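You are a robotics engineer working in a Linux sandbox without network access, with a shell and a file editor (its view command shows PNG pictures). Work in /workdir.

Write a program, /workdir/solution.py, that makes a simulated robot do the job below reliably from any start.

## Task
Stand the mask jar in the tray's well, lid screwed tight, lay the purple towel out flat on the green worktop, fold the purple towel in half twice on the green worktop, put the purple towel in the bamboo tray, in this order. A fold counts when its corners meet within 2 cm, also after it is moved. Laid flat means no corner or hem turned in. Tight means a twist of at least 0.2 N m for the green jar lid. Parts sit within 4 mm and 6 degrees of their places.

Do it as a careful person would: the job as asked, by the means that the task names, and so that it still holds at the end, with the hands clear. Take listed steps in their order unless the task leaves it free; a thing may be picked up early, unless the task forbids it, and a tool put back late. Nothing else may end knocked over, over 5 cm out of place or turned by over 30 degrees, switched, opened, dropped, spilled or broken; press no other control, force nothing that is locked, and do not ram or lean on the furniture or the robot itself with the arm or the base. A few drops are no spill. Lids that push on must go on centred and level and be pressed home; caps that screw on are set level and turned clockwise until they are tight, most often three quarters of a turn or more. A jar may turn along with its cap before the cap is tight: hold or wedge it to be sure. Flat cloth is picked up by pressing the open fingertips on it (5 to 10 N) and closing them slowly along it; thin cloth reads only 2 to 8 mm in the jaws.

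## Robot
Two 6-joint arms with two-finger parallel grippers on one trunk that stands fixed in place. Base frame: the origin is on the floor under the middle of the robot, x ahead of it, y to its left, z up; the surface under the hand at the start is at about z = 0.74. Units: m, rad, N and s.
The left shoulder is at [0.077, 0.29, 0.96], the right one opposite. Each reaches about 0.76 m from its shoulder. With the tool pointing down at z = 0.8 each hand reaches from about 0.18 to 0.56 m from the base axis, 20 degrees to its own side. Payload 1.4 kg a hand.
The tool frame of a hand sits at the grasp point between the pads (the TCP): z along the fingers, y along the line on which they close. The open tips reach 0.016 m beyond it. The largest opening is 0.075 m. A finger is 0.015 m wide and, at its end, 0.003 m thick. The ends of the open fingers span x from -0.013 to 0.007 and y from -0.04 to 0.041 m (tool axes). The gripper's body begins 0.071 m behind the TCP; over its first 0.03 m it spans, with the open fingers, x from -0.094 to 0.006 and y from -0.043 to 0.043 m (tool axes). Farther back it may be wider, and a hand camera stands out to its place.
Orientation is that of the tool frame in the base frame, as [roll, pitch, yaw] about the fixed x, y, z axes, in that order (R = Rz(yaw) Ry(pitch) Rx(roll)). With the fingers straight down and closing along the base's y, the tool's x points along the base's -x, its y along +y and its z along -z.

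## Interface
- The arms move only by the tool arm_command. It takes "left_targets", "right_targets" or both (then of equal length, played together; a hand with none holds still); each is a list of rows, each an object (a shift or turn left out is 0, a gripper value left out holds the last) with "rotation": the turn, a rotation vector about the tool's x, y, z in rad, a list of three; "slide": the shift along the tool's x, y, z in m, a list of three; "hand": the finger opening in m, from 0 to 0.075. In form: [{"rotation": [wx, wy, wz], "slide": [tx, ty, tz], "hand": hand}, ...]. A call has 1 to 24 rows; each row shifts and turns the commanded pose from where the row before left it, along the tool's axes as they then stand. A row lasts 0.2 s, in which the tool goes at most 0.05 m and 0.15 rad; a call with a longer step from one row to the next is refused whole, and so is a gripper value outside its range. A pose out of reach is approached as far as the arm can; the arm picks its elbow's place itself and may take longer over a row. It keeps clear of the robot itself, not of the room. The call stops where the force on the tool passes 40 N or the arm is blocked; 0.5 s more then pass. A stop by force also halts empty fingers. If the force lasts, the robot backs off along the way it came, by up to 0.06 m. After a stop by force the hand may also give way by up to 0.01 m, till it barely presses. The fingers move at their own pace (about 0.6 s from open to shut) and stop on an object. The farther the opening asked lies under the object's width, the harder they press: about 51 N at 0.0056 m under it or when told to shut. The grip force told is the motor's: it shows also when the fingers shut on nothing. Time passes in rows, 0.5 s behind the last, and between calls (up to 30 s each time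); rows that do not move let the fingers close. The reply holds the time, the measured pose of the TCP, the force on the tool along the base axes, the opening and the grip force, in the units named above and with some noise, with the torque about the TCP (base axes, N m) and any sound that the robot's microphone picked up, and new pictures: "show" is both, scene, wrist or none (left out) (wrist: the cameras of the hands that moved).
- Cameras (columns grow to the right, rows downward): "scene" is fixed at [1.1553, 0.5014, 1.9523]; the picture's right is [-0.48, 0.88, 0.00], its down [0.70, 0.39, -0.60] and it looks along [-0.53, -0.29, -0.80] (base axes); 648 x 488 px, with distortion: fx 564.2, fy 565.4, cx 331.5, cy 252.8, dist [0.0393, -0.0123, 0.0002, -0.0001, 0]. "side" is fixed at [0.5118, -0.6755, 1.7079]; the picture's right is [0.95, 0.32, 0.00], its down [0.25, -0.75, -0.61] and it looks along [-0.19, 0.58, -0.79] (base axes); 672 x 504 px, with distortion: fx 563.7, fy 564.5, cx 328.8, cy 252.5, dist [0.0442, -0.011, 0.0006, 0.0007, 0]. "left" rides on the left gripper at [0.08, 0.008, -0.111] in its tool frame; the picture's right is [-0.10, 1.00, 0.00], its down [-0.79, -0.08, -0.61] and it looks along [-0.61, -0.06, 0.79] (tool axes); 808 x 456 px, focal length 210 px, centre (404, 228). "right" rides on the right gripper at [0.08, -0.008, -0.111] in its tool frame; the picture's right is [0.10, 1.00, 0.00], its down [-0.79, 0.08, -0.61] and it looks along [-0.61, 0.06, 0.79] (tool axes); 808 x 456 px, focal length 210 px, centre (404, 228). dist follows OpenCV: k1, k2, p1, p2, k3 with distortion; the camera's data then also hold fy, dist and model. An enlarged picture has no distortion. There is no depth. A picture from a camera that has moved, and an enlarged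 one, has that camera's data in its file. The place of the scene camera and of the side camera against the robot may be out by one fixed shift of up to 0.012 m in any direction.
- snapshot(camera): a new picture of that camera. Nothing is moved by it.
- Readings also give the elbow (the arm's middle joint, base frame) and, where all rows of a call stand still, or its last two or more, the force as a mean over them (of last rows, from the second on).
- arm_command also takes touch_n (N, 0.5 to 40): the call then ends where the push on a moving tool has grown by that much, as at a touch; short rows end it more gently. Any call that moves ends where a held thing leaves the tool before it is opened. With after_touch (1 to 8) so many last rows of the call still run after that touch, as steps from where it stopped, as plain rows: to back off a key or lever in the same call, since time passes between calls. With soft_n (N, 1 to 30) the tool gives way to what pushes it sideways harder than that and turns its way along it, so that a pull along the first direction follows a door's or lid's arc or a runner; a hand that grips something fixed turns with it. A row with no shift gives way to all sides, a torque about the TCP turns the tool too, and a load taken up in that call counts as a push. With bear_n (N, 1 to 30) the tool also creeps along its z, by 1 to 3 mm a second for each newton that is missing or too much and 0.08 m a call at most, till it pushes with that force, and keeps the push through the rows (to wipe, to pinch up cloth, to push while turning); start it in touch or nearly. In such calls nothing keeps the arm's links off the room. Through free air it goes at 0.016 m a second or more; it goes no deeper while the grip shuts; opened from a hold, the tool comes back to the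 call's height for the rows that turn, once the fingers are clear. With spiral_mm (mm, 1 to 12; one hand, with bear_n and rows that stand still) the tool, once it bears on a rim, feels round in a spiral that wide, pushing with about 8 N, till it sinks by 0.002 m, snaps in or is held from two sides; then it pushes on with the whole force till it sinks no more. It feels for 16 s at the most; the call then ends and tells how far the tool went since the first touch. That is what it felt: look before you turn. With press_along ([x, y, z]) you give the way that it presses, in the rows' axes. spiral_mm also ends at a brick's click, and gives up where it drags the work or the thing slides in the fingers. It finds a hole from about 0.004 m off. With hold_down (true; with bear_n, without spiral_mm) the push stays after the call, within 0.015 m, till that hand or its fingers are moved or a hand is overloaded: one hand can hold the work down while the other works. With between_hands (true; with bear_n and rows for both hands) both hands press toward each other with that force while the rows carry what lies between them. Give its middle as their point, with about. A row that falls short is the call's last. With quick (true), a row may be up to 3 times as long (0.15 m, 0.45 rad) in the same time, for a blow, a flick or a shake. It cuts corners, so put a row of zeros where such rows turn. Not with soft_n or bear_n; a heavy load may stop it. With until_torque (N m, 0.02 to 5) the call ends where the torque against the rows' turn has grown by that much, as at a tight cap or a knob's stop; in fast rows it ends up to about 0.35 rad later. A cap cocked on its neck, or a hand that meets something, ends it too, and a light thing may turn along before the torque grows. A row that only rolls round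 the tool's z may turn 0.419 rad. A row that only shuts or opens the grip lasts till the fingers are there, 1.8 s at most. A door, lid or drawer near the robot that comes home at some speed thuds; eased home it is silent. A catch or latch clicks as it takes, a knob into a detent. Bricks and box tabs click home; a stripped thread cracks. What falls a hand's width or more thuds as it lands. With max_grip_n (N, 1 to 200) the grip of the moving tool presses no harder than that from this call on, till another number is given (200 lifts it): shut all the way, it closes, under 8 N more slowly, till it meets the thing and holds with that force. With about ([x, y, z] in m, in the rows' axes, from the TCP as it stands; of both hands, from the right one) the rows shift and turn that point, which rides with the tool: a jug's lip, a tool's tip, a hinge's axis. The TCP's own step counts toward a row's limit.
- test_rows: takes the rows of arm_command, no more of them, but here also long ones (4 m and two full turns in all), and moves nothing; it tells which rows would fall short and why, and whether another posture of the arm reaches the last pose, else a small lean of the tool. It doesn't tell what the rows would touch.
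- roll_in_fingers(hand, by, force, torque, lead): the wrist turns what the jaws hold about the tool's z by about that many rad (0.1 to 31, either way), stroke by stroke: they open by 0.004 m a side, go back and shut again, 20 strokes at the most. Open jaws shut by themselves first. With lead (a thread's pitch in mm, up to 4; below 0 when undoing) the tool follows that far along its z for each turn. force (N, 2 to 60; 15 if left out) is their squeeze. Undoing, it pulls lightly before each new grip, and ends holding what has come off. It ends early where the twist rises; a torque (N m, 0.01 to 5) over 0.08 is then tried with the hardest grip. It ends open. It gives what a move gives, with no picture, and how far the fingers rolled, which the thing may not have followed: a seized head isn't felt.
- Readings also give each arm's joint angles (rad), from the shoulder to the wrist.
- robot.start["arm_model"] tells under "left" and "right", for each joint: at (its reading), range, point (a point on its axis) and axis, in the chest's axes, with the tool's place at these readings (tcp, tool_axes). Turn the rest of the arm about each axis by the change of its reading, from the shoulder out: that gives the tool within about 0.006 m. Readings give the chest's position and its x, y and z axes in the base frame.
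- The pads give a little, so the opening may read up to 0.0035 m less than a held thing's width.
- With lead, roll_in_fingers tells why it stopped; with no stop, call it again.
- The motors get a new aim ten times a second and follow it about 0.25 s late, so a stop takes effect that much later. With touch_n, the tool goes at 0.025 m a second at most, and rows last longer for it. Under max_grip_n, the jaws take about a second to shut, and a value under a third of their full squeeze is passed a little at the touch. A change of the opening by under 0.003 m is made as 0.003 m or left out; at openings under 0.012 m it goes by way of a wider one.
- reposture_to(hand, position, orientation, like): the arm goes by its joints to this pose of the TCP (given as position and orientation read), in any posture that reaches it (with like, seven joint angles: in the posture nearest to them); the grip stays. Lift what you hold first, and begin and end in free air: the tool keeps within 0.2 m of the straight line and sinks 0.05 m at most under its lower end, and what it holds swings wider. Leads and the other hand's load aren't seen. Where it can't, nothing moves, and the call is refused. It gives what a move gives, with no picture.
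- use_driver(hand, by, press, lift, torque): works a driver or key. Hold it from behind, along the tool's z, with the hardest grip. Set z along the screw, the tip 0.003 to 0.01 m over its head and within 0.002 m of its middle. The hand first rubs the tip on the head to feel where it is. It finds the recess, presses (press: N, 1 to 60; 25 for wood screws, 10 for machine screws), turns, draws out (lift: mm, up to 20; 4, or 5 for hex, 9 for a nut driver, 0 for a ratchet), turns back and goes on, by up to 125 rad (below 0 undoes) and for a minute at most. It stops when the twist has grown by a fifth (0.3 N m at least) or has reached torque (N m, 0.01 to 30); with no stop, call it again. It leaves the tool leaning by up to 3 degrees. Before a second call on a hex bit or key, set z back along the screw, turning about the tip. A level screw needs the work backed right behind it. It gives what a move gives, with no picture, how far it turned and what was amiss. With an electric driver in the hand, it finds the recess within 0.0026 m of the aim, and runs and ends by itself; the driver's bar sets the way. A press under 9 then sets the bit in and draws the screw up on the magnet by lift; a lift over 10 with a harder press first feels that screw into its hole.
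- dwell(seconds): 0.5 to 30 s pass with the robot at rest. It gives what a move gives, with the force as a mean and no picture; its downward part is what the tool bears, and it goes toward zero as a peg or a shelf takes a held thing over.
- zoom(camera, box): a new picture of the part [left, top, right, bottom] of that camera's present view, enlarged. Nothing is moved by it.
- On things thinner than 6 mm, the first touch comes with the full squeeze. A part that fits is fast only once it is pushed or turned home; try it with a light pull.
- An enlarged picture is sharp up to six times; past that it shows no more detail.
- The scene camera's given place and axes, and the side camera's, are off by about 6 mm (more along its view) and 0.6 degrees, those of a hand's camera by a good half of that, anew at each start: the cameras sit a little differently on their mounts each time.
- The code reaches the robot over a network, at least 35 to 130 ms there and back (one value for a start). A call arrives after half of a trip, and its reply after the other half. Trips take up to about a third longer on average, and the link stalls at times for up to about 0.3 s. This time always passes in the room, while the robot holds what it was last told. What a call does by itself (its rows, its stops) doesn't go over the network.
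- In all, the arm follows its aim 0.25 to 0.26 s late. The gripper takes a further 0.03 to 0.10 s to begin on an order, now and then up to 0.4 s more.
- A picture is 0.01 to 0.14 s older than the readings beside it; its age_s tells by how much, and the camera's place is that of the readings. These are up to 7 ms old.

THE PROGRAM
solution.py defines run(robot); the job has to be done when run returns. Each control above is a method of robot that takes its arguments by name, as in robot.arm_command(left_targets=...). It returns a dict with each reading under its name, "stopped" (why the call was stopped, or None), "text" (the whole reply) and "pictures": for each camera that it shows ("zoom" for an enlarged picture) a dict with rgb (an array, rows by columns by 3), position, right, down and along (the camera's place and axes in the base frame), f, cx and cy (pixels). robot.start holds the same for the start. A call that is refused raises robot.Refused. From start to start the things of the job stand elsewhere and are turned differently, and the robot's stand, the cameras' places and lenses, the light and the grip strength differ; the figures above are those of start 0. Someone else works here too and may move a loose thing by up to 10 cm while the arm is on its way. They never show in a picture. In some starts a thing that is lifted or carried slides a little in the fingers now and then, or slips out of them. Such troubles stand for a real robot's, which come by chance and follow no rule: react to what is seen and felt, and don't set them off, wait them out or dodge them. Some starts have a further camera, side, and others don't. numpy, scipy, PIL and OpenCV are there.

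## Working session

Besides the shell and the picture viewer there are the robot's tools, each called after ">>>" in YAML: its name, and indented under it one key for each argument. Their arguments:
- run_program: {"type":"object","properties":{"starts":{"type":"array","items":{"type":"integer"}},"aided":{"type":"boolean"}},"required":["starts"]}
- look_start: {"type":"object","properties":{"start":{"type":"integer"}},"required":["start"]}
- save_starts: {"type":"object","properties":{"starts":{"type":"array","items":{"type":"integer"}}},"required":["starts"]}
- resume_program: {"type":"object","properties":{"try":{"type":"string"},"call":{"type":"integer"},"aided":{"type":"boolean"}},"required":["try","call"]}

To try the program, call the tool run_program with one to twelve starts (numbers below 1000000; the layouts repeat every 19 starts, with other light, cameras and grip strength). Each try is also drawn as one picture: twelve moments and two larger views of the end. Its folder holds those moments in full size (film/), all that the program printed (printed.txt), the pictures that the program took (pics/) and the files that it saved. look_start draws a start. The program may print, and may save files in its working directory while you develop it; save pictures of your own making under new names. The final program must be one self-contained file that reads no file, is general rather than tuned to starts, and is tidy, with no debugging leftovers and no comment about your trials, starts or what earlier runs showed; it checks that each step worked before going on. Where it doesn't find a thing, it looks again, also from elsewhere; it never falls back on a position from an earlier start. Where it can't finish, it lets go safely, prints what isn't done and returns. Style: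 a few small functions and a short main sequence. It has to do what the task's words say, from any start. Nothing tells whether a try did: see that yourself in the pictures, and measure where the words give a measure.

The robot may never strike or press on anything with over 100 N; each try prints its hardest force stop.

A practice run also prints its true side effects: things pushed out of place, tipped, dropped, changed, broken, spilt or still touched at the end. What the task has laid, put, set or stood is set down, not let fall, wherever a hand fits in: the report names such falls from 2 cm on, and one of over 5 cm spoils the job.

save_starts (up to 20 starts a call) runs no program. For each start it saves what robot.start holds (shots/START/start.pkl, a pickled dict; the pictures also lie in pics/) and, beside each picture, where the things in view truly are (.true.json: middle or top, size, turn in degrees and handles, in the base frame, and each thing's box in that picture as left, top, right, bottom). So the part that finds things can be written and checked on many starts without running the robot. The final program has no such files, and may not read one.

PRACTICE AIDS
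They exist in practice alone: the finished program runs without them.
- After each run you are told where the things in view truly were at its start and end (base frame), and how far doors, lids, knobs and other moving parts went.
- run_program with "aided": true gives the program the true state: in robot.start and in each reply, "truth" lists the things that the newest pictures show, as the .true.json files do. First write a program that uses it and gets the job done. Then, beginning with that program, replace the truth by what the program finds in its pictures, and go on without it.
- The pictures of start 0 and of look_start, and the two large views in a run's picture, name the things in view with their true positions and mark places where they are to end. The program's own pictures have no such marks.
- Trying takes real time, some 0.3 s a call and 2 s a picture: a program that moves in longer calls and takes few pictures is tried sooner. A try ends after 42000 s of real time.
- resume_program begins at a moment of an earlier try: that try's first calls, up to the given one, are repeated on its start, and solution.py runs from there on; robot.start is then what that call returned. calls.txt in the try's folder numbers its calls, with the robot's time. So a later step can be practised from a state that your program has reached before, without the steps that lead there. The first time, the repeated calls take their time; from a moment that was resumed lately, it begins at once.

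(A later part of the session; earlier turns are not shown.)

```bash
cd /workdir/dev; cat parts/c_things.py parts/d_jar.py
```

```text
# ---------------------------------------------------------------- finding the jar, its lid and the tray

def is_lid(view):
    return (view.tint[..., 0] > 0.14) & (view.tint[..., 1] > 0.03)


def is_jar(view):
    return (abs(view.tint - [-0.2, -0.07]) < [0.13, 0.19]).all(-1)


def is_cream(view):
    return norm(view.tint - [-0.11, 0.06]) < 0.07


def is_tray(view):
    return (view.tint[..., 0] < -0.17) & (view.tint[..., 1] > 0.05)


def is_towel(view):
    return (view.tint[..., 0] < -0.22) & (view.tint[..., 1] < -0.34)


class Round:
    """A round thing: the height at which it is held, and its circular edges as radius, height and the colour inside."""

    def __init__(self, name, level, circles):
        self.name, self.level, self.tests = name, level, [circle[2] for circle in circles]
        angles = np.linspace(0, 2 * np.pi, 48, endpoint=False)
        self.circle = np.repeat(np.arange(len(circles)), len(angles))
        self.outward = np.tile(np.c_[np.cos(angles), np.sin(angles), 0 * angles], (len(circles), 1))
        radius, height = np.array([circle[:2] for circle in circles])[self.circle].T
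        self.points = radius[:, None] * self.outward + height[:, None] * UP
        self.height = height.max()


LID = Round("the lid", 0.009, [(0.0271, 0.0128, is_lid), (0.0275, 0.0, is_lid)])
OPEN_JAR = Round("the jar", 0.022, [(0.0238, 0.048, is_jar), (0.0205, 0.048, is_jar), (0.027, 0.036, is_jar), (0.0265, 0.001, is_jar)])
SHUT_JAR = Round("the closed jar", 0.043, [(0.0271, 0.052, is_lid), (0.0275, 0.039, is_lid), (0.0265, 0.001, is_jar)])
JAR_FROM_BELOW = Round("the jar", 0.015, [(0.0271, 0.052, is_lid), (0.0275, 0.039, is_lid), (0.0265, 0.001, lambda view: view.clear)])
WELL = Round("the well", 0.02, [(0.0333, 0.0225, is_tray), (0.0302, 0.0225, is_tray), (0.028, 0.0195, is_tray), (0.028, 0.005, is_tray)])


def spot(body, thing, needed=True):
    """Where the last look round showed the lid's green or, in the open jar, the cream."""
    grid = Grid(cell=0.003)
    share = grid.share(body.views, is_cream if thing is OPEN_JAR else is_lid, thing.height - 0.005)[0]
    share = ndimage.white_tophat(ndimage.gaussian_filter(share, 1), round(0.08 / grid.cell))
    score = ndimage.gaussian_filter(share, 0.012 / grid.cell) * (body.worktop.room(grid.points) > 0.01)
    if score.max() > (0.3 if thing is OPEN_JAR else 0.2):
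        return grid.points.reshape(-1, 2)[score.argmax()]
    if needed:
        raise Failed(f"{thing.name} was not found")
    return None


def match(view, thing, poses, ways, reach, hidden):
    """Shifts each pose of a thing along two ways till its circles lie on edges of the view; gives the best, and how well."""
    colours = np.array([test(view) for test in thing.tests])
    scale, corner = view.focal / norm(poses[0][0] - view.place), np.array(view.rgb.shape[1::-1]) - 1
    for step, count in ((0.001, round(reach / 0.001)), (0.00025, 5)):
        logs = np.log(cv2.GaussianBlur(view.rgb.astype(np.float32), (0, 0), 0.7 + 0.5 * step * scale) + 20)
        logs[hidden] = np.nan
        steps = step * np.arange(-count, count + 1)
        shifts, found = np.stack(np.meshgrid(steps, steps), -1).reshape(-1, 2) @ ways, []
        for place, axes in poses:
            deep, *sides = (view.pixels(place + shifts[:, None] + (thing.points + side * thing.outward) @ axes.T)
                            for side in (-0.0015, -step - 0.0003, step + 0.0003))
            inner, outer = (cv2.remap(logs, np.float32(side), None, cv2.INTER_LINEAR, borderValue=(np.nan,) * 3) for side in sides)
            column, row = np.moveaxis(np.clip(deep + 0.5, 0, corner).astype(int), -1, 0)
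            scores = np.nan_to_num(np.sqrt(norm(inner - outer)) * colours[thing.circle, row, column] - 0.22).mean(1)
            found.append(((place + shifts[scores.argmax()], axes), scores.max() - 0.1 * norm(turn_between(poses[0][1], axes))))
        poses = [pose for pose, _ in found]
    return max(found, key=lambda one: one[1])


def outline(view, thing, pose):
    """The part of the view that a thing covers."""
    corners = cv2.convexHull(np.int32(view.pixels(pose[0] + (thing.points + 0.001 * thing.outward) @ pose[1].T)))
    return cv2.fillConvexPoly(np.zeros(view.rgb.shape[:2], np.uint8), corners, 1) > 0


def surroundings(point, top, bottom=0.0):
    return np.array([at(point, height) + [x, y, 0] for x in (-0.045, 0.045) for y in (-0.045, 0.045) for height in (bottom, top)])


def measure(view, thing, point, height=0.0, hidden=False, reach=0.017):
    """Just where an upright thing is that is expected near a point."""
    hidden = hidden | ~view.clear
    pose, score = match(view, thing, [(at(point, height), np.eye(3))], np.eye(3)[:2], reach, hidden)
    shown = outline(view, thing, pose) & ~hidden
    share = (np.any([test(view) for test in thing.tests], axis=0) & shown).sum() / (shown.sum() + 1)
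    trace("measure", view, thing, pose, score, share)
    if share + score < 0.7:
        raise Failed(f"{thing.name} isn't where it was seen")
    return pose[0][:2]


def find_tray(body):
    """The middle of the tray's far end, and the way from its big compartment to there."""
    grid = Grid()
    mask = grid.share([view for view in body.views if view.arm is body.right], is_tray, 0.026)[0] > 0.8
    mask &= body.worktop.room(grid.points) > -0.005
    mask = largest(ndimage.binary_opening(ndimage.binary_closing(mask, iterations=3), iterations=3))
    if mask.sum() * grid.cell ** 2 < 0.04:
        raise Failed("the tray was not found")
    corners = cv2.boxPoints(cv2.minAreaRect(np.float32(grid.points[mask] * 1000))) / 1000
    along = max(corners[1] - corners[0], corners[2] - corners[1], key=norm)
    along = along * np.sign(along[0])
    return corners.mean(0) + along / 2, unit(along)


def clearance(body, places, others):
    """How far places lie from the towel, the tray and the round things at the other points."""
    grid = Grid(cell=0.004)
    taken = (grid.share(body.views, is_towel, 0.01)[0] > 0.5) | (grid.share(body.views, is_tray, 0.02)[0] > 0.6)
    taken = ndimage.binary_opening(taken, iterations=2)
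    room = grid.read(ndimage.distance_transform_edt(~taken) * grid.cell, places)
    return np.min([room] + [norm(places - point) - 0.028 for point in others], axis=0)


# ---------------------------------------------------------------- the jar

PAD = np.array([-0.002, 0.0, 0.01])          # the middle of the fingertips' pads, in the tool's axes
LID_SET = 0.042                              # height of the lid's lower edge as it lies on the neck
WELL_FLOOR = 0.005
MEETING = np.array([0.35, 0.24]), 0.17       # where, and how high, both hands hold the jar
SIDE_START = at([0.3, -0.05], 0.22), facing(1.15, 0.8)
SWINGS = np.array(sorted(np.arange(-1.65, 1.66, 0.15), key=abs))
TIGHT = 0.4                                  # the twist at which the lid is left


class Hold:
    """How a thing sits in a hand: its foot in the tool's axes, and the hand's pitch with the thing upright."""

    def __init__(self, thing, pitch, foot=None):
        self.thing, self.pitch = thing, pitch
        self.foot = PAD - thing.level * facing(0, pitch)[2] if foot is None else foot

    def tool(self, point, height, yaw):
        """The tool's pose at which the thing stands upright with its foot at this height."""
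        axes = facing(yaw, self.pitch)
        return at(point, height) - axes @ self.foot, axes

    def pose(self, tool, tilt=0.0):
        """The thing's pose, if it has swung between the pads by tilt."""
        swing = turn([0, tilt, 0])
        return tool[0] + tool[1] @ (PAD + swing @ (self.foot - PAD)), tool[1] @ swing @ facing(0, self.pitch).T

    def note(self, tool, pose):
        up = pose[1][:, 2] @ tool[1]
        self.foot, self.pitch = (pose[0] - tool[0]) @ tool[1] * [1, 0, 1], np.arctan2(-up[0], -up[2])


def holds_round(arm):
    return 0.048 < arm.gap < 0.058


def outward(arm, point):
    return heading(point - arm.points[0, :2])


def yaws(body, arm, hold, point, height, spare=0.0):
    """The yaws at which the hand can set its thing down at a point, or by spare beyond it; the most outward first."""
    point = point + spare * toward(outward(arm, point))
    for yaw in outward(arm, point) + SWINGS:
        if body.fits(arm, hold.tool(point, height + 0.04, yaw), hold.tool(point, height, yaw)):
            yield yaw


def choose(choices, what):
    for choice in choices:
        return choice
    raise Failed(f"no way was found to {what}")


def holds(body, arm, thing, point, goal, others):
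    """The holds and yaws that serve at the point and at the goal: first the upright ones with room for the fingers."""
    angles = outward(arm, point) + SWINGS
    across = 0.042 * toward(angles + np.pi / 2).T
    room = np.minimum(*clearance(body, np.array([point + across, point - across]), others))
    costs = 60 * np.maximum(0, 0.016 - room) + 0.05 * abs(SWINGS)
    pitches = [pitch for pitch in np.arange(-0.48, 0.95, 0.12) if any(True for _ in yaws(body, arm, Hold(thing, pitch), *goal, 0.015))]
    for _, pitch, yaw in sorted((abs(pitch) + cost, pitch, yaw) for pitch in pitches for cost, yaw in zip(costs, angles)):
        hold = Hold(thing, pitch)
        poses = [hold.tool(point + spare * toward(outward(arm, point)), 0, yaw) for spare in (-0.008, 0.012)]
        in_sight = poses[0][0][0] + poses[0][1][0] @ (CAMERA - 0.03 * UP) > BAR
        if in_sight and all(body.fits(arm, shifted(backed_off(pose, 0.05), 0.04 * UP), pose) for pose in poses):
            yield hold, yaw


def check_hold(body, arm, hold, view=None):
    """Looks how the thing sits in the fingers now."""
    if not holds_round(arm):
        raise Failed(f"{hold.thing.name} isn't in the hand")
    tool = arm.pose
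    place, axes = hold.pose(tool)
    view = view or look(body, arm, place + 1.5 * hold.thing.points @ axes.T)
    tilts = np.r_[0:0.1:0.025, -0.025:-0.1:-0.025, 0.1:0.5:0.05, -0.1:-0.5:-0.05]
    pose, score = match(view, hold.thing, [hold.pose(tool, tilt) for tilt in tilts], tool[1].T[::2], 0.008, ~view.clear)
    trace("hold", view, hold.thing, pose, score, hold.pitch, hold.foot)
    hold.note(tool, pose)
    trace("held", hold.pitch, hold.foot)
    return pose


def close_on(body, arm, hold, point, yaw):
    """Finds a thing from just above it, and shuts the fingers on it."""
    thing = hold.thing
    above = (thing.height - thing.level + 0.025) / np.cos(hold.pitch)
    body.travel({arm: backed_off(hold.tool(point, 0, yaw), above)}, height=0.12, hand=OPEN, rest=2)
    point = measure(look(body, arm, surroundings(point, thing.height)), thing, point)
    pose = hold.tool(point, 0, yaw)
    body.settle(arm, backed_off(pose, above - 0.015), backed_off(pose, 0.006), pose)
    trace("at", arm, pose)
    hold.note(arm.pose, (at(point, 0), np.eye(3)))
    body.grip([arm], 0)
    if not holds_round(arm):
        raise Failed(f"the fingers missed {thing.name}")
    return point


def pick(body, arm, thing, point, goal, others=()):
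    hold, yaw = choose(holds(body, arm, thing, point, goal, others), f"take {thing.name}")
    trace("pick", thing.name, hold.pitch, yaw)
    point = close_on(body, arm, hold, point, yaw)
    arm.load = hold, point
    if body.go(arm, hold.tool(point, 0.025, yaw), step=0.015) or not holds_round(arm):
        raise Failed(f"{thing.name} slipped out of the fingers")
    return hold


def carry(body, arm, hold, point, height, yaw):
    """Takes a held thing to hover at a point, no higher than what lies on the way demands."""
    start = hold.pose(arm.pose)[0][:2]
    crosses = clearance(body, np.linspace(start, point, 30), ()).min() < 0.035
    goal = hold.tool(point, height, yaw)
    body.travel({arm: goal}, height=goal[0][2] - TOP - height + (0.11 if crosses else 0.065), step=0.03, rest=2)


def align(body, arm, hold, target, point, yaw):
    """Brings a held thing just over a target, after a look past it at the target; gives where that is."""
    height = target.height + 0.02
    past = next(point + by * toward(yaw) for by in (0.05, 0.035, 0.02, 0)
                if by == 0 or body.fits(arm, hold.tool(point + by * toward(yaw), height, yaw)))
    carry(body, arm, hold, past, height, yaw)
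    view = look(body, arm, np.r_[surroundings(point, target.height), surroundings(past, height + hold.thing.height)])
    point = measure(view, target, point, hidden=outline(view, hold.thing, check_hold(body, arm, hold, view)))
    body.go(arm, hold.tool(point, height, yaw), step=0.02)
    return point


def press(body, arm, hold, point, height, yaw, force):
    """Lowers a held thing onto its seat; gives how far above the seat it stays."""
    body.settle(arm, hold.tool(point, height - arm.give(point, force), yaw))
    return hold.pose(arm.pose)[0][2] - TOP - height


def seat(body, arm, hold, target, point, height, yaw):
    """Lowers a held thing into its seat in a target; where it stays on the rim, tries round about."""
    point = align(body, arm, hold, target, point, yaw) - 0.001 * toward(outward(arm, point))
    for shift in (0, *(0.0025 * toward(yaw + sixth * np.pi / 3) for sixth in (3, 0, 2, 5, 1, 4))):
        body.settle(arm, *(hold.tool(point + shift, target.height + gap, yaw) for gap in (0.009, 0.005, 0.002)))
        above = press(body, arm, hold, point + shift, height, yaw, 3)
        trace("seat", target.name, above, hold.pose(arm.pose)[0][:2] - point)
        if above < (target.height - height) / 2:
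            arm.load = None
            return hold.pose(arm.pose)[0][:2]
    raise Failed(f"{hold.thing.name} did not go home")


def let_go(body, arm):
    """Takes the push off a thing, opens the fingers and draws them off it."""
    body.go(arm, arm.pose)
    body.grip([arm], OPEN)
    arm.load = None
    body.go(arm, backed_off(arm.aimed, 0.045))


def set_down(body, arm, hold, point):
    yaw = choose(yaws(body, arm, hold, point, 0), f"set {hold.thing.name} down")
    carry(body, arm, hold, point, 0.02, yaw)
    check_hold(body, arm, hold)
    body.settle(arm, hold.tool(point, 0.006, yaw))
    trace("down", press(body, arm, hold, point, 0, yaw, 3))
    let_go(body, arm)


def free_spot(body, cost, others=()):
    """The place on the worktop with room for the jar and the fingers that costs least."""
    places = Grid((0.28, -0.3), (0.6, 0.5), 0.01).points.reshape(-1, 2)
    room = np.minimum(clearance(body, places, others), body.worktop.room(places))
    return places[np.argmin(cost(places) + 20 * np.maximum(0, 0.06 - room))]


def outside_zone(body, places, margin=0.0):
    """How far places lie outside the zone in which the left hand can turn freely while it points down."""
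    distance = norm(places - body.left.points[0, :2])
    beyond = np.maximum.reduce([distance - 0.41, 0.29 - places[..., 0], places[..., 1] - body.worktop.left + 0.045])
    return np.maximum(0, beyond + margin)


def twist(body, arm, centre, angle, **options):
    """Turns the hand clockwise about the upright through centre, by the angle or as far as it can."""
    poses, (place, axes) = [], arm.aimed
    for swing in (turn(-part * UP) for part in np.sign(angle) * np.arange(0.12, abs(angle) + 0.01, 0.12)):
        pose = at(centre, 0) + swing @ (place - at(centre, 0)), swing @ axes
        if not body.fits(arm, shifted(pose, (arm.pose[0] - place) * UP)):
            break
        poses.append(pose)
    return 0.12 * len(poses), body.go(arm, *poses, **options)


def put_lid_on(body, lid, jar):
    """Sets the lid on the neck and turns it till the jar, pressed on the worktop, turns along."""
    arm = body.left
    hold = pick(body, arm, LID, lid, (jar, LID_SET), [jar])
    yaw = choose(sorted(yaws(body, arm, hold, jar, LID_SET, 0.01), reverse=True), "set the lid on")
    jar = seat(body, arm, hold, OPEN_JAR, jar, LID_SET, yaw)
    press(body, arm, hold, jar, LID_SET, yaw, 10)
    turned = twist(body, arm, jar, 3)[0]
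    trace("turned", turned, arm)
    while turned < 5:
        jar = hold.pose(arm.pose)[0][:2]
        let_go(body, arm)
        hold = Hold(SHUT_JAR, 0.0)
        yaw = choose(sorted(yaws(body, arm, hold, jar, 0, 0.01), reverse=True), "turn the lid")
        jar = close_on(body, arm, hold, jar, yaw)
        press(body, arm, hold, jar, 0, yaw, 14)
        turned += max(1, twist(body, arm, jar, 3)[0])
        trace("turned", turned, arm)
    let_go(body, arm)


def steady_jar(body, hold):
    """The right hand takes the jar's body from the side, while the left one holds it by the lid."""
    arm, foot = body.right, hold.pose(body.left.pose)[0]
    point, height, axes = foot[:2], foot[2] - TOP, facing(1.15, np.pi / 2)
    body.travel({arm: SIDE_START}, hand=OPEN, rest=0)
    body.settle(arm, *(backed_off((foot + 0.015 * UP, axes), by) for by in (0.07, 0.045)))
    point = measure(look(body, arm, surroundings(point, height + 0.06, height)), JAR_FROM_BELOW, point, height, reach=0.012)
    body.settle(arm, *(backed_off((at(point, height + 0.015), axes), by) for by in (0.02, 0.006, 0)))
    trace("side", arm, point - foot[:2])
    body.grip([arm], 0)
    trace("side", arm, body.left)
    if not holds_round(arm):
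        raise Failed("the right hand missed the jar")
    body.move({arm: [arm.pose] for arm in body.arms}, rest=2)


def draw_away(body):
    """The right hand lets go of the jar's body and leaves."""
    arm = body.right
    body.grip([arm], OPEN)
    body.go(arm, backed_off(arm.aimed, 0.07), SIDE_START, station(arm, REST))


def twist_felt(body):
    return (body.reply["left_wrist_torque"][2] - body.reply["right_wrist_torque"][2]) / 2


def screw_home(body, hold):
    """One stroke of the left hand against the right one; gives whether the lid is tight."""
    arm, start = body.left, body.left.aimed
    trace("stroke", arm, body.right)
    if twist(body, arm, hold.pose(arm.aimed)[0], 2.2, step=0.02, until_torque=0.25)[1]:
        for _ in range(12):
            trace("tight", twist_felt(body), arm, body.right)
            if twist_felt(body) > TIGHT:
                return True
            body.send({arm: [{"rotation": [0, 0, 0.05]}, {}]})
            arm.aim = arm.aim[0], arm.aim[1] @ turn([0, 0, 0.05])
    body.grip([arm], OPEN)
    body.go(arm, start)
    body.settle(arm, hold.tool(*MEETING, heading(-start[1][:, 0])))
    body.grip([arm], 0)
    return False


def tighten(body, jar):
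    """Lifts the jar by its lid and screws that tight against the other hand; gives how the jar is then held."""
    arm = body.left
    hold = pick(body, arm, SHUT_JAR, jar, MEETING)
    carry(body, arm, hold, *MEETING, 1.3)
    check_hold(body, arm, hold)
    steady_jar(body, hold)
    tight = any(screw_home(body, hold) for _ in range(4))
    draw_away(body)
    check_hold(body, arm, hold)
    if not tight:
        raise Failed("the lid did not get tight")
    return hold


def shared_spot(body):
    return free_spot(body, lambda places: np.maximum(*(norm(places - arm.points[0, :2]) for arm in body.arms)))


def move(body, thing, point, goal, others=()):
    set_down(body, body.left, pick(body, body.left, thing, point, (goal, 0), others), goal)


def bring_near(body, thing, point, others=()):
    move(body, thing, point, free_spot(body, lambda places: 8 * outside_zone(body, places, 0.015) + norm(places - point), others), others)


def stand_in_well(body, jar, well):
    arm = body.right
    hold = pick(body, arm, SHUT_JAR, jar, (well, WELL_FLOOR))
    seat(body, arm, hold, WELL, well, WELL_FLOOR, choose(yaws(body, arm, hold, well, WELL_FLOOR, 0.008), "reach the well"))
    let_go(body, arm)


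def jar_step(body):
    """Looks where the jar and its lid are and takes the next step; gives whether the closed jar stands in the well."""
    scan(body)
    lid = spot(body, LID)
    trace("step", lid)
    if (jar := spot(body, OPEN_JAR, needed=False)) is not None:
        body.tight = False
        if outside_zone(body, jar):
            bring_near(body, OPEN_JAR, jar, [lid])
        elif outside_zone(body, lid, -0.07):
            bring_near(body, LID, lid, [jar])
        else:
            put_lid_on(body, lid, jar)
        return False
    jar, (end, along) = spot(body, SHUT_JAR), find_tray(body)
    well, shared = end - 0.04 * along, shared_spot(body)
    if not body.tight and outside_zone(body, jar, -0.02):
        bring_near(body, SHUT_JAR, jar)
    elif not body.tight:
        hold, body.tight = tighten(body, jar), True
        set_down(body, body.left, hold, shared if any(True for _ in yaws(body, body.left, hold, shared, 0)) else jar)
    elif norm(jar - well) < 0.015:
        return True
    elif norm(jar - body.right.points[0, :2]) > norm(shared - body.right.points[0, :2]) + 0.03 and jar[1] > 0:
        move(body, SHUT_JAR, jar, shared)
    else:
        stand_in_well(body, jar, well)
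    return False


def put_back(body):
    """After a mishap: lowers what a hand still carries till it rests on a free spot, and opens the hands."""
    if abs(body.right.pose[1][2, 2]) < 0.5:
        draw_away(body)
    for arm in body.arms:
        if arm.load and holds_round(arm):
            (hold, point), jar = arm.load, spot(body, OPEN_JAR, needed=False)
            others = [] if jar is None else [jar if hold.thing is LID else spot(body, LID)]
            point = free_spot(body, lambda places: norm(places - point) + 0.5 * norm(places - arm.points[0, :2]), others)
            yaw = choose(yaws(body, arm, hold, point, 0), f"set {hold.thing.name} down")
            carry(body, arm, hold, point, 0.06, yaw)
            for height in np.arange(0.05, -0.06, -0.006):
                if body.go(arm, hold.tool(point, height, yaw)) or (arm.pose[0] - arm.aimed[0])[2] > 0.006:
                    break
        if arm.pose[0][2] < TOP + 0.1:
            let_go(body, arm)


def persist(body, step, tidy, times):
    """Repeats a step till it says that its part of the job is done."""
    untidy = False
    for _ in range(times):
        try:
            if untidy:
                tidy(body)
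            untidy = False
            if step(body):
                return
        except Failed as mishap:
            print("Trying again:", mishap)
            trace("FAILED", mishap)
            untidy = True
    raise Failed("it did not work in all tries")
```

```bash
cd /workdir/dev; cat parts/e_towel.py parts/f_fold.py; cat exp55.py
```

```text
# ---------------------------------------------------------------- seeing and pinching the towel

LENGTH, WIDTH = 0.435, 0.275
LAYER = 0.003                   # how much higher the pressed fingertips stay for each layer of cloth
CORNERS = np.array([[-1, -1], [1, -1], [1, 1], [-1, 1]])        # near right, far right, far left, near left
SWING = [(0.095, 0.28), (0.048, 0.277), (0.003, 0.262), (0.036, 0.228), (0.07, 0.196), (0.105, 0.165), (0.22, 0.045),
         (0.26, 0.02)]          # the hands' way in laying the towel out: distance from its free edge's place, and height


class Shape:
    """The part of the worktop that the towel covers, as some views show it."""

    def __init__(self, body, views, height=0.004, grid=Grid(cell=0.0015)):
        towel = sum(grid.warp(view, is_towel(view) & view.clear, height) for view in views)
        bare = sum(grid.warp(view, is_worktop(view) | is_tray(view), height) for view in views)
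        mask = (towel > 0.5) & (towel > 2.5 * bare - 0.5) & (body.worktop.room(grid.points) > 0.006)
        self.grid, self.mask = grid, ndimage.binary_fill_holes(largest(ndimage.binary_opening(mask)))
        self.points = grid.points[self.mask]
        self.outline = grid.points[self.mask & ~ndimage.binary_erosion(self.mask)]
        self.share = len(self.points) * grid.cell ** 2 / (LENGTH * WIDTH)
        if len(self.points) < 100:
            raise Failed("the towel was not found")

    def tip(self, way):
        """The point that lies farthest along a way."""
        reach = self.points @ toward(way)
        return self.points[reach > reach.max() - 0.001].mean(0)

    def wedge(self, tip, radius=0.05):
        """The way from a tip into the cloth, and half the angle that the cloth fills there."""
        points = self.points[norm(self.points - tip) < radius]
        return heading(points.mean(0) - tip), len(points) * (self.grid.cell / radius) ** 2

    def inside(self, point, margin):
        """The nearest point that lies well within the cloth."""
        depth = ndimage.distance_transform_edt(self.mask) * self.grid.cell
        points = self.grid.points[depth >= min(margin, depth.max())]
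        return points[norm(points - point).argmin()]

    def rectangle(self, size):
        """The corners and the turn of the rectangle of this size whose sides best follow the outline."""
        fits = []
        for angle in np.radians(np.arange(-90, 90, 2)):
            axes = turn([0, 0, angle])[:2, :2]
            local = self.outline @ axes
            for corner in CORNERS:
                middle = corner * (np.percentile(corner * local, 95, axis=0) - np.divide(size, 2))
                beyond = (abs(local - middle) - np.divide(size, 2)).max(1)
                score = np.exp(-(beyond / 0.012) ** 2).mean() - 2 * (beyond > 0.02).mean()
                fits.append((score, (middle + CORNERS * size / 2) @ axes.T, angle))
        return max(fits, key=lambda fit: fit[0])[1:]

    def corner(self, way, near=0.035, far=0.1):
        """Where the two edges that run toward the tip along a way would meet."""
        tip = self.tip(way)
        offsets = self.outline - tip
        ring, side = (norm(offsets) > near) & (norm(offsets) < far), offsets @ toward(way + np.pi / 2) > 0
        normals, levels = [], []
        for points in self.outline[ring & side], self.outline[ring & ~side]:
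            if len(points) < 10:
                return tip + 0.03 * toward(way)
            normals.append(np.linalg.svd(points - points.mean(0), full_matrices=False)[2][1])
            levels.append(normals[-1] @ points.mean(0))
        return np.linalg.lstsq(normals, levels, rcond=0.2)[0] if abs(np.dot(*normals)) < 0.5 else tip + 0.03 * toward(way)

    def survey(self):
        """For the towel spread out: its turn, its four tips, and how much is missing at each."""
        ideal, angle = self.rectangle((WIDTH, LENGTH))
        ways = angle + np.arctan2(*CORNERS.T[::-1])
        tips = np.array([self.tip(way) for way in ways])
        blunt = np.array([(self.corner(way) - tip) @ toward(way) for way, tip in zip(ways, tips)])
        return angle, ideal, tips, np.maximum(blunt, norm(ideal - tips) - 0.025)


def see_towel(body, height=0.004):
    shape = Shape(body, scan(body), height)
    trace("shape", shape, body.views)
    return shape


def holds_cloth(arm):
    return arm.gap > 0.0015


def postures(body, arm, points, yaw, slack=0.0, pitch=0.0):
    """The axes with which the hand can work at points of the worktop; first those nearest to a yaw and a pitch."""
    tries = [(abs(lean - pitch) + 0.8 * abs(swing), lean, yaw + swing) for lean in np.arange(-0.6, 0.81, 0.1)
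             for swing in np.arange(-slack, slack + 0.01, 0.15)]
    for _, pitch, yaw in sorted(tries):
        axes = facing(yaw, pitch)
        if body.fits(arm, *((at(point + by * toward(outward(arm, point)), height), axes)
                            for point in np.reshape(points, (-1, 2)) for by, height in ((0.01, 0.05), (0, 0.018)))):
            yield axes


def reaching(body, arm, points, yaw, slack=0.0, pitch=0.0):
    return choose(postures(body, arm, points, yaw, slack, pitch), "reach the towel")


def fingertips(point, height, axes):
    """The tool's pose at which the middle between the fingertips lies at this height over a point."""
    return at(point, height) - TIP * axes[:, 2], axes


def pressing(arm, point, axes, force, layers=1):
    return fingertips(point, 0.002 + LAYER * layers - arm.give(point, force), axes)


def press_on(body, spots, opening, force, layers=1):
    """Presses the open fingertips on the cloth at each hand's point and axes."""
    height = 0.002 + LAYER * layers
    body.travel({arm: fingertips(point, height + 0.025, axes) for arm, (point, axes) in spots.items()}, 0.1, hand=opening, rest=0)
    if body.move({arm: [fingertips(point, height + 0.012, axes), pressing(arm, point, axes, force, layers)]
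                  for arm, (point, axes) in spots.items()}, step=0.015):
        raise Failed("a hand was stopped over the towel")


def shut_on(body, arms):
    body.grip(arms, 0, 30)
    trace("pinch", *arms)
    if not all(map(holds_cloth, arms)):
        raise Failed("the fingers missed the towel")


def pinch(body, spots, opening, force, layers=1):
    press_on(body, spots, opening, force, layers)
    shut_on(body, spots)


def lead(body, paths, **options):
    """Moves hands that hold the towel through their points, heights and axes."""
    stopped = body.move({arm: [fingertips(*one) for one in path] for arm, path in paths.items()}, **{"step": 0.025, **options})
    if stopped or not ("hand" in options or all(map(holds_cloth, paths))):
        raise Failed("the towel was lost on the way")


def lay_down(body):
    """After a mishap: lays down what the hands still hold of the towel, and opens them."""
    for arm in body.arms:
        if arm.lost:
            body.renew_aim(arm)
    holding = [arm for arm in body.arms if holds_cloth(arm) and arm.gap < 0.025 and arm.pose[0][2] > TOP + 0.04]
    if holding:
        middle = work_place(body)
        body.move({arm: [raised(arm.aimed, 0.05), fingertips(middle + [0.03, arm.sign * 0.13], 0.12, facing()),
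                         fingertips(middle + [0.08, arm.sign * 0.16], 0.015, facing())] for arm in holding}, step=0.025)
    body.grip(body.arms, OPEN)
    for arm in sorted(body.arms, key=lambda arm: -arm.pose[0][2]):
        body.travel({arm: station(arm, REST)})


# ---------------------------------------------------------------- spreading the towel

def work_place(body):
    """Where the middle of the spread towel is to lie."""
    return np.array([max(0.275, body.worktop.near + 0.03) + WIDTH / 2, max(0.0, body.worktop.left - 0.43)])


def grip_point(shape, arm, side):
    """Where, and with which yaw, a hand pinches the tip on its own side of the far (1) or near (-1) edge."""
    tip = shape.tip(np.arctan2(arm.sign, side))
    inward, half = shape.wedge(tip)
    swing = arm.sign * side * min(half, 0.9)
    return tip + 0.037 * toward(inward + 0.44 * swing), wrap(inward + swing + arm.sign * np.pi / 2)


def slide(body, shape, point, shift):
    """Presses on the towel near a point and slides it by a shift."""
    point, layers = shape.inside(point, 0.035), 1 / max(shape.share, 0.3)
    arm = body.left if (point + shift / 2)[1] > 0 else body.right
    axes = reaching(body, arm, [point, point + shift], outward(arm, point), slack=0.6)
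    press_on(body, {arm: (point, axes)}, 0.05, 6, layers)
    body.go(arm, *(pressing(arm, one, axes, 6, layers) for one in np.linspace(point, point + shift, 5)), step=0.02)
    trace("slid", point, shift, arm)


def stretch(body, y, apart):
    """Lifts the towel, and moves the hands apart till the edge between them is taut; gives how far apart they are then."""
    lead(body, {arm: [(arm.aimed[0][:2], 0.06, arm.aimed[1]), ([0.42, y + arm.sign * apart / 2], 0.2, facing())] for arm in body.arms})
    for apart in np.arange(apart, LENGTH, 0.02):
        lead(body, {arm: [([0.4, y + arm.sign * apart / 2], 0.29, facing())] for arm in body.arms}, rest=2)
        lag = sum(arm.sign * (arm.aimed[0] - arm.pose[0])[1] for arm in body.arms)
        if lag > 0.018:
            trace("stretch", apart, lag, body.left.gap, body.right.gap)
            return apart - lag + 0.008
    return apart


def lay_out(body, side, apart):
    """Lets the towel hang from both hands, and swings it down so that their edge is its far (1) or near (-1) one."""
    x, y = work_place(body)
    apart = stretch(body, y, apart)
    places = {arm: np.array([x - side * WIDTH / 2, y + arm.sign * apart / 2]) for arm in body.arms}
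    for steps in SWING[:1], SWING[1:]:
        lead(body, {arm: [(place + [side * by, 0], height, facing()) for by, height in steps] for arm, place in places.items()},
             step=0.048, rest=3)
    places = {arm: place + [side * 0.26, 0] for arm, place in places.items()}
    body.move({arm: [pressing(arm, place, facing(), 3)] for arm, place in places.items()}, step=0.01)
    body.move({arm: [pressing(arm, place + [0, arm.sign * 0.028], facing(), 3)] for arm, place in places.items()},
              step=0.005, hand=(0.004, 0.06))


def take_edge(body, shape, side):
    """Pinches both ends of the far (1) or near (-1) edge; gives how far apart the hands may surely be."""
    left, right = body.arms
    (point, yaw), other = grip_point(shape, left, side), grip_point(shape, right, side)[0]
    trace("grip", point, yaw)
    pinch(body, {left: (point, reaching(body, left, point, yaw, slack=1.2))}, 0.045, 8)
    if point[1] - other[1] < 0.25:
        point = np.array([min(point[0], other[0]), other[1] + 0.32])
        lead(body, {left: [(left.aimed[0][:2], 0.03, left.aimed[1]), (point, 0.03, facing())]})
        body.travel({right: station(right, SURVEY[1])}, rest=2)
        shape = Shape(body, [look(body, right)])
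        trace("shape", shape, [look(body, right)])
    other, yaw = grip_point(shape, right, side)
    trace("grip", other, yaw)
    pinch(body, {right: (other, reaching(body, right, other, yaw, slack=1.2))}, 0.045, 8)
    return max(0.23, norm(point - other) - 0.05)


def sweep(body, shape, middle, corner):
    """One hand holds the towel down, while the other one strokes it out from the middle toward a corner."""
    arm = body.left if corner[1] > middle[1] else body.right
    holder, way = body.other(arm), unit(corner - middle)
    held, start = shape.inside(middle - 0.2 * unit(way + [0, arm.sign]), 0.035), shape.inside(middle, 0.03)
    press_on(body, {holder: (held, reaching(body, holder, held, arm.sign * 1.1, slack=0.6, pitch=0.5))}, 0.04, 10)
    start = start + way * max(0, 0.19 - (start - held) @ way)
    end, axes = choose(((end, axes) for end in (corner - short * way for short in (0.01, 0.05, 0.09)) for side in (-1, 1)
                        for axes in postures(body, arm, [start, end], heading(side * way), 0.6, -0.1 * side)), "stroke the towel")
    press_on(body, {arm: (start, axes)}, 0.04, 2)
    body.go(arm, *(pressing(arm, point, axes, 2) for point in np.linspace(start, end, 5)[1:]), step=0.02)
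    trace("swept", held, start, end, arm)
    body.move({one: [raised(one.aimed, 0.06)] for one in body.arms})


def spread_step(body):
    """Looks how the towel lies and takes the next step; gives whether it lies flat where it is to be folded."""
    shape, swept, body.swept = see_towel(body), body.swept, 0.0
    middle, place, side = shape.points.mean(0), work_place(body), 1
    turned = 1
    if shape.share > 0.6:
        angle, ideal, tips, missing = shape.survey()
        trace("survey", angle, missing)
        if abs(angle) > 0.75:
            end = -np.sign(angle) * 0.19 * toward(np.array([angle, 0]) + np.pi / 2).T
            slide(body, shape, middle + end[0], place + end[1] - middle - end[0])
            return False
        if missing.max() < 0.02:
            if shape.share > body.enough and missing.max() < 0.011 and abs(angle) < 0.2 and norm(middle - place) < 0.05:
                return True
            body.enough -= 0.005
        elif shape.share > swept + 0.01:
            body.swept = shape.share
            sweep(body, shape, ideal.mean(0), ideal[missing.argmax()])
            return False
        else:
            side, turned = (1 if missing[1:3].max() < missing[::3].max() else -1), body.face
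            body.face *= -1
    beyond = max(norm(grip_point(shape, arm, side)[0] - arm.points[0, :2]) for arm in body.arms) - 0.575
    if beyond > 0:
        way = unit([BAR, 0] - middle)
        slide(body, shape, middle + 0.1 * shape.share * way, (beyond + 0.06) * way)
    else:
        lay_out(body, side * turned, take_edge(body, shape, side))
    return False


# ---------------------------------------------------------------- folding the towel

def find_corner(body, arm, point, way, height, reach=0.075):
    """Just where the corner is that points along a way and is expected within reach of a point."""
    view = look(body, arm, [at(point + 0.08 * corner, height) for corner in CORNERS])
    tip = Shape(body, [view], height, Grid(point - reach, point + reach, 0.0006)).tip(way)
    trace("corner", view, tip, height)
    if abs(tip - point).max() > 0.8 * reach:
        raise Failed("the towel isn't where it was seen")
    return tip


def ease(body, goals):
    """Brings the fingertips to their points, heights and axes, making up for how far the soft arms have stayed off."""
    poses = {arm: fingertips(*goal) for arm, goal in goals.items()}
    poses = {arm: [(place + arm.aimed[0] - arm.pose[0], axes)] for arm, (place, axes) in poses.items()}
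    if body.move(poses, step=0.015, rest=2) or not all(map(holds_cloth, goals)):
        raise Failed("the towel was lost on the way")


def tips_place(arm):
    place, axes = arm.pose
    return (place + TIP * axes[:, 2])[:2]


def first_fold(body, shape):
    """Takes both near corners, each with one finger on the worktop beside it, and turns them over onto the far ones."""
    angle, _, tips, _ = shape.survey()
    ahead, left = toward(angle), toward(angle + np.pi / 2)
    near, far = dict(zip(body.arms, tips[[3, 0]])), dict(zip(body.arms, tips[[2, 1]]))
    axes = {arm: facing(angle - arm.sign * np.pi / 2, 0, arm.sign * 0.06) for arm in body.arms}
    inset = {arm: 0.006 * ahead - arm.sign * 0.022 * left for arm in body.arms}
    body.travel({arm: fingertips(near[arm] + inset[arm], 0.06, axes[arm]) for arm in body.arms}, 0.1, hand=0.055, rest=2)
    near = {arm: find_corner(body, arm, near[arm], angle + arm.sign * 2.36, 0.006) for arm in body.arms}
    press_on(body, {arm: (near[arm] + inset[arm], axes[arm]) for arm in body.arms}, 0.055, 8)
    inset = {arm: tips_place(arm) - near[arm] for arm in body.arms}
    trace("inset", *inset.values())
    shut_on(body, body.arms)
    axes = {arm: facing(-arm.sign * np.pi / 2) for arm in body.arms}
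    edge, y = max(0.46, body.worktop.near + 0.2), tips[:, 1].mean()
    half = norm(tips_place(body.left) - tips_place(body.right)) / 2 + 0.004
    lead(body, {arm: [(tips_place(arm), 0.025, axes[arm]), ([edge - 0.2, y + arm.sign * half], 0.095, axes[arm])] for arm in body.arms}, rest=2)
    far = {arm: np.array([edge, y + arm.sign * LENGTH / 2]) for arm in body.arms}
    for path in ((0.1, 0.089), (0.05, 0.074), (0.015, 0.044)), ():
        far = {arm: find_corner(body, arm, far[arm], arm.sign * 0.785, 0.007) for arm in body.arms}
        trace("far", tw(body))
        middle, across = np.mean(list(far.values()), axis=0), unit(far[body.left] - far[body.right])
        ahead = across[::-1] * [1, -1]
        goals = {arm: middle + (0.009 + arm.sign * half + sum(inset.values()) @ left / 2) * across
                 - (inset[arm] @ toward(angle) + 0.025) * ahead for arm in body.arms}
        axes = {arm: facing(heading(-arm.sign * across)) for arm in body.arms}
        if path:
            lead(body, {arm: [(goals[arm] - by * ahead, height, axes[arm]) for by, height in path] for arm in body.arms}, step=0.02, rest=2)
    ease(body, {arm: (goals[arm], 0.029, axes[arm]) for arm in body.arms})
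    trace("landed", *(tips_place(arm) - goals[arm] for arm in body.arms), tw(body))
    body.grip(body.arms, OPEN)
    trace("pairs", "open")
    body.move({arm: [shifted(arm.aimed, [*(0.04 * ahead), 0]), shifted(arm.aimed, [*(0.04 * ahead), 0.06])] for arm in body.arms}, step=0.015)
    trace("pairs", "FOLD1")


def farthest(view, y, low, high):
    """How far forward the cloth reaches between two heights, taking it to lie in the upright plane at y."""
    cloth = ndimage.binary_opening(is_towel(view) & view.clear, iterations=2)
    rays = view.rays(np.argwhere(cloth)[:, ::-1])
    x, _, z = (view.place + rays * (y - view.place[1]) / rays[:, 1:2]).T
    return max(x[(z > TOP + low) & (z < TOP + high)], default=np.nan)


P2 = dict(D=0.005, w=0.055, s=0.036, h=0.026, force=11, roll=0.1, tilt=0.7)
def second_fold(body, shape):
    """The right hand takes the strip's right end, draws the strip toward itself and turns that end over onto the other."""
    arm, angle = body.right, shape.rectangle((WIDTH / 2, LENGTH))[1]
    ahead, left = toward(angle), toward(angle + np.pi / 2)
    corner, inset = shape.tip(angle - 1.1), P2['D'] * left - P2['w'] * ahead
    axes = facing(angle, 0.15, P2['roll'])
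    body.travel({arm: fingertips(corner + inset, 0.07, axes)}, 0.1, hand=OPEN, rest=2)
    corner = find_corner(body, arm, corner, angle - 1.25, 0.007)
    press_on(body, {arm: (corner + inset, axes)}, OPEN, P2['force'], layers=2)
    inset = (tips_place(arm) - corner) @ np.c_[ahead, left]
    trace("inset", inset)
    shut_on(body, [arm])
    if arm.gap < 0.0035:
        raise Failed("the fingers caught one layer only")
    end, along = find_tray(body)
    x, rim = tips_place(arm)[0], (end - 0.172 * along)[1] + 0.095
    axes = facing(0, 0.15)
    lead(body, {arm: [(tips_place(arm), 0.025, axes), ([x, rim], 0.115, axes), ([x, rim - 0.05], 0.175, axes),
                      ([x, rim + 0.1], 0.14, axes)]}, rest=2)
    corner = find_corner(body, arm, np.array([x + 0.045, rim + 0.255]), 0.785, 0.013)
    goal = corner + [inset[0], -inset[1] - P2['s']]
    body.travel({body.left: (at(corner + [-0.035, 0.17], 0.08), facing(-np.pi / 2, 0.45))}, 0.1, hand=OPEN, rest=0)
    lead(body, {arm: [(goal - [0, 0.05], 0.094, axes), (goal - [0, 0.012], 0.055, axes)]}, step=0.02, rest=2)
    corner, tips = find_corner(body, arm, corner, 0.95, 0.013, 0.025), tips_place(arm)
    view = look(body, body.left, surroundings(corner, 0.1))
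    beyond = farthest(view, tips[1], 0.05, 0.12) - farthest(view, corner[1], -0.005, 0.02)
    trace("beyond", beyond, view)
    if not abs(beyond) < 0.04:
        raise Failed("the towel's ends were not seen together")
    goal = np.array([tips[0] - beyond - 0.005, corner[1] - inset[1] - P2['s']])
    if P2['tilt']:
        body.go(body.left, shifted(body.left.aimed, [0, 0.1, 0.04]), rest=0)
        axes = facing(0, 0.15, -P2['tilt'])
        lead(body, {arm: [(goal - [0, 0.008], P2['h'] + 0.01, axes)]}, step=0.02, rest=2)
    ease(body, {arm: (goal, P2['h'], axes)})
    trace("landed", tips_place(arm) - goal); trace("stack", "held")
    if P2['tilt']:
        body.go(arm, shifted(arm.aimed, -0.018 * axes[:, 1]), step=0.006, hand=(0.012, 0.05), rest=2)
        trace("stack", "open")
        body.go(arm, shifted(arm.aimed, [0, 0.04, 0.005]), shifted(arm.aimed, [0, 0.05, 0.06]), step=0.015)
    else:
        body.grip([arm], OPEN)
        trace("stack", "open")
        body.go(arm, shifted(arm.aimed, [0, 0.05, 0]), shifted(arm.aimed, [0, 0.04, 0.065]), step=0.015)
    trace("stack", "FOLD2")


# ---------------------------------------------------------------- putting the towel in the tray

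def turn_packet(body, shape):
    """Presses on the folded towel and slides it round, so that it lies along the tray with its closed side toward it."""
    arm, (end, along) = body.right, find_tray(body)
    corners, angle = shape.rectangle((0.145, 0.228))
    start, goal = corners.mean(0), end - 0.208 * along + 0.24 * toward(heading(along) + np.pi / 2)
    press_on(body, {arm: (start, facing(angle))}, OPEN, 5, layers=4)
    body.go(arm, *(pressing(arm, point, facing(yaw), 5, 4) for point, yaw in
                   zip(np.linspace(start, goal, 5), np.linspace(angle, heading(along) + np.pi / 2, 5))), step=0.02)
    body.go(arm, raised(arm.aimed, 0.08))
    trace("stack", "TURNED")


def draw_into_tray(body, shape):
    """Takes the folded towel by the middle of its closed side and draws it over the rim."""
    arm, (end, along) = body.right, find_tray(body)
    corners, angle = shape.rectangle((0.228, 0.145))
    middle, left, axes = end - 0.226 * along, toward(heading(along) + np.pi / 2), facing(heading(along) - 0.12)
    point = corners[:2].mean(0) - 0.03 * toward(angle) + 0.021 * toward(angle + np.pi / 2)
    pinch(body, {arm: (point, facing(angle, 0, 0.15))}, OPEN, 12, layers=2)
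    way = ((0.16, 0.06), (0.12, 0.073), (0.06, 0.077), (0.02, 0.07), (-0.032, 0.035))
    lead(body, {arm: [(point, 0.025, facing(angle)), *((middle + by * left, height, axes) for by, height in way)]}, step=0.02, rest=2)
    trace("drawn", arm)
    body.grip([arm], OPEN)
    body.go(arm, *(shifted(arm.aimed, [*(-0.03 * left), height]) for height in (0.012, 0.08)), step=0.015)
    trace("stack", "END")
def run(robot):
    t=time.time();b=begin(robot);b.tight=False;b.swept=0;b.enough=.995;b.face=1
    try:
        if robot.start['t']==0: persist(b,jar_step,put_back,9)
        say('JAR DONE',b.robot.n)
        persist(b,spread_step,lay_down,12)
        say('FLAT',b.robot.n)
        first_fold(b,Shape(b,b.views))
        second_fold(b,see_towel(b,.008))
        turn_packet(b,see_towel(b,.015))
        draw_into_tray(b,see_towel(b,.015))
        see_towel(b,.02);e,a=find_tray(b);c=e-.2*a;zshot(b,'p999',(c[0]-.14,c[1]-.09,0),(c[0]+.2,c[1]+.09,.03))
    except Failed as e: print(e);say('FAILED',e)
    except Exception:
        import traceback;say(traceback.format_exc())
    save_state(b);say('wall',time.time()-t,b.reply['t'])
```

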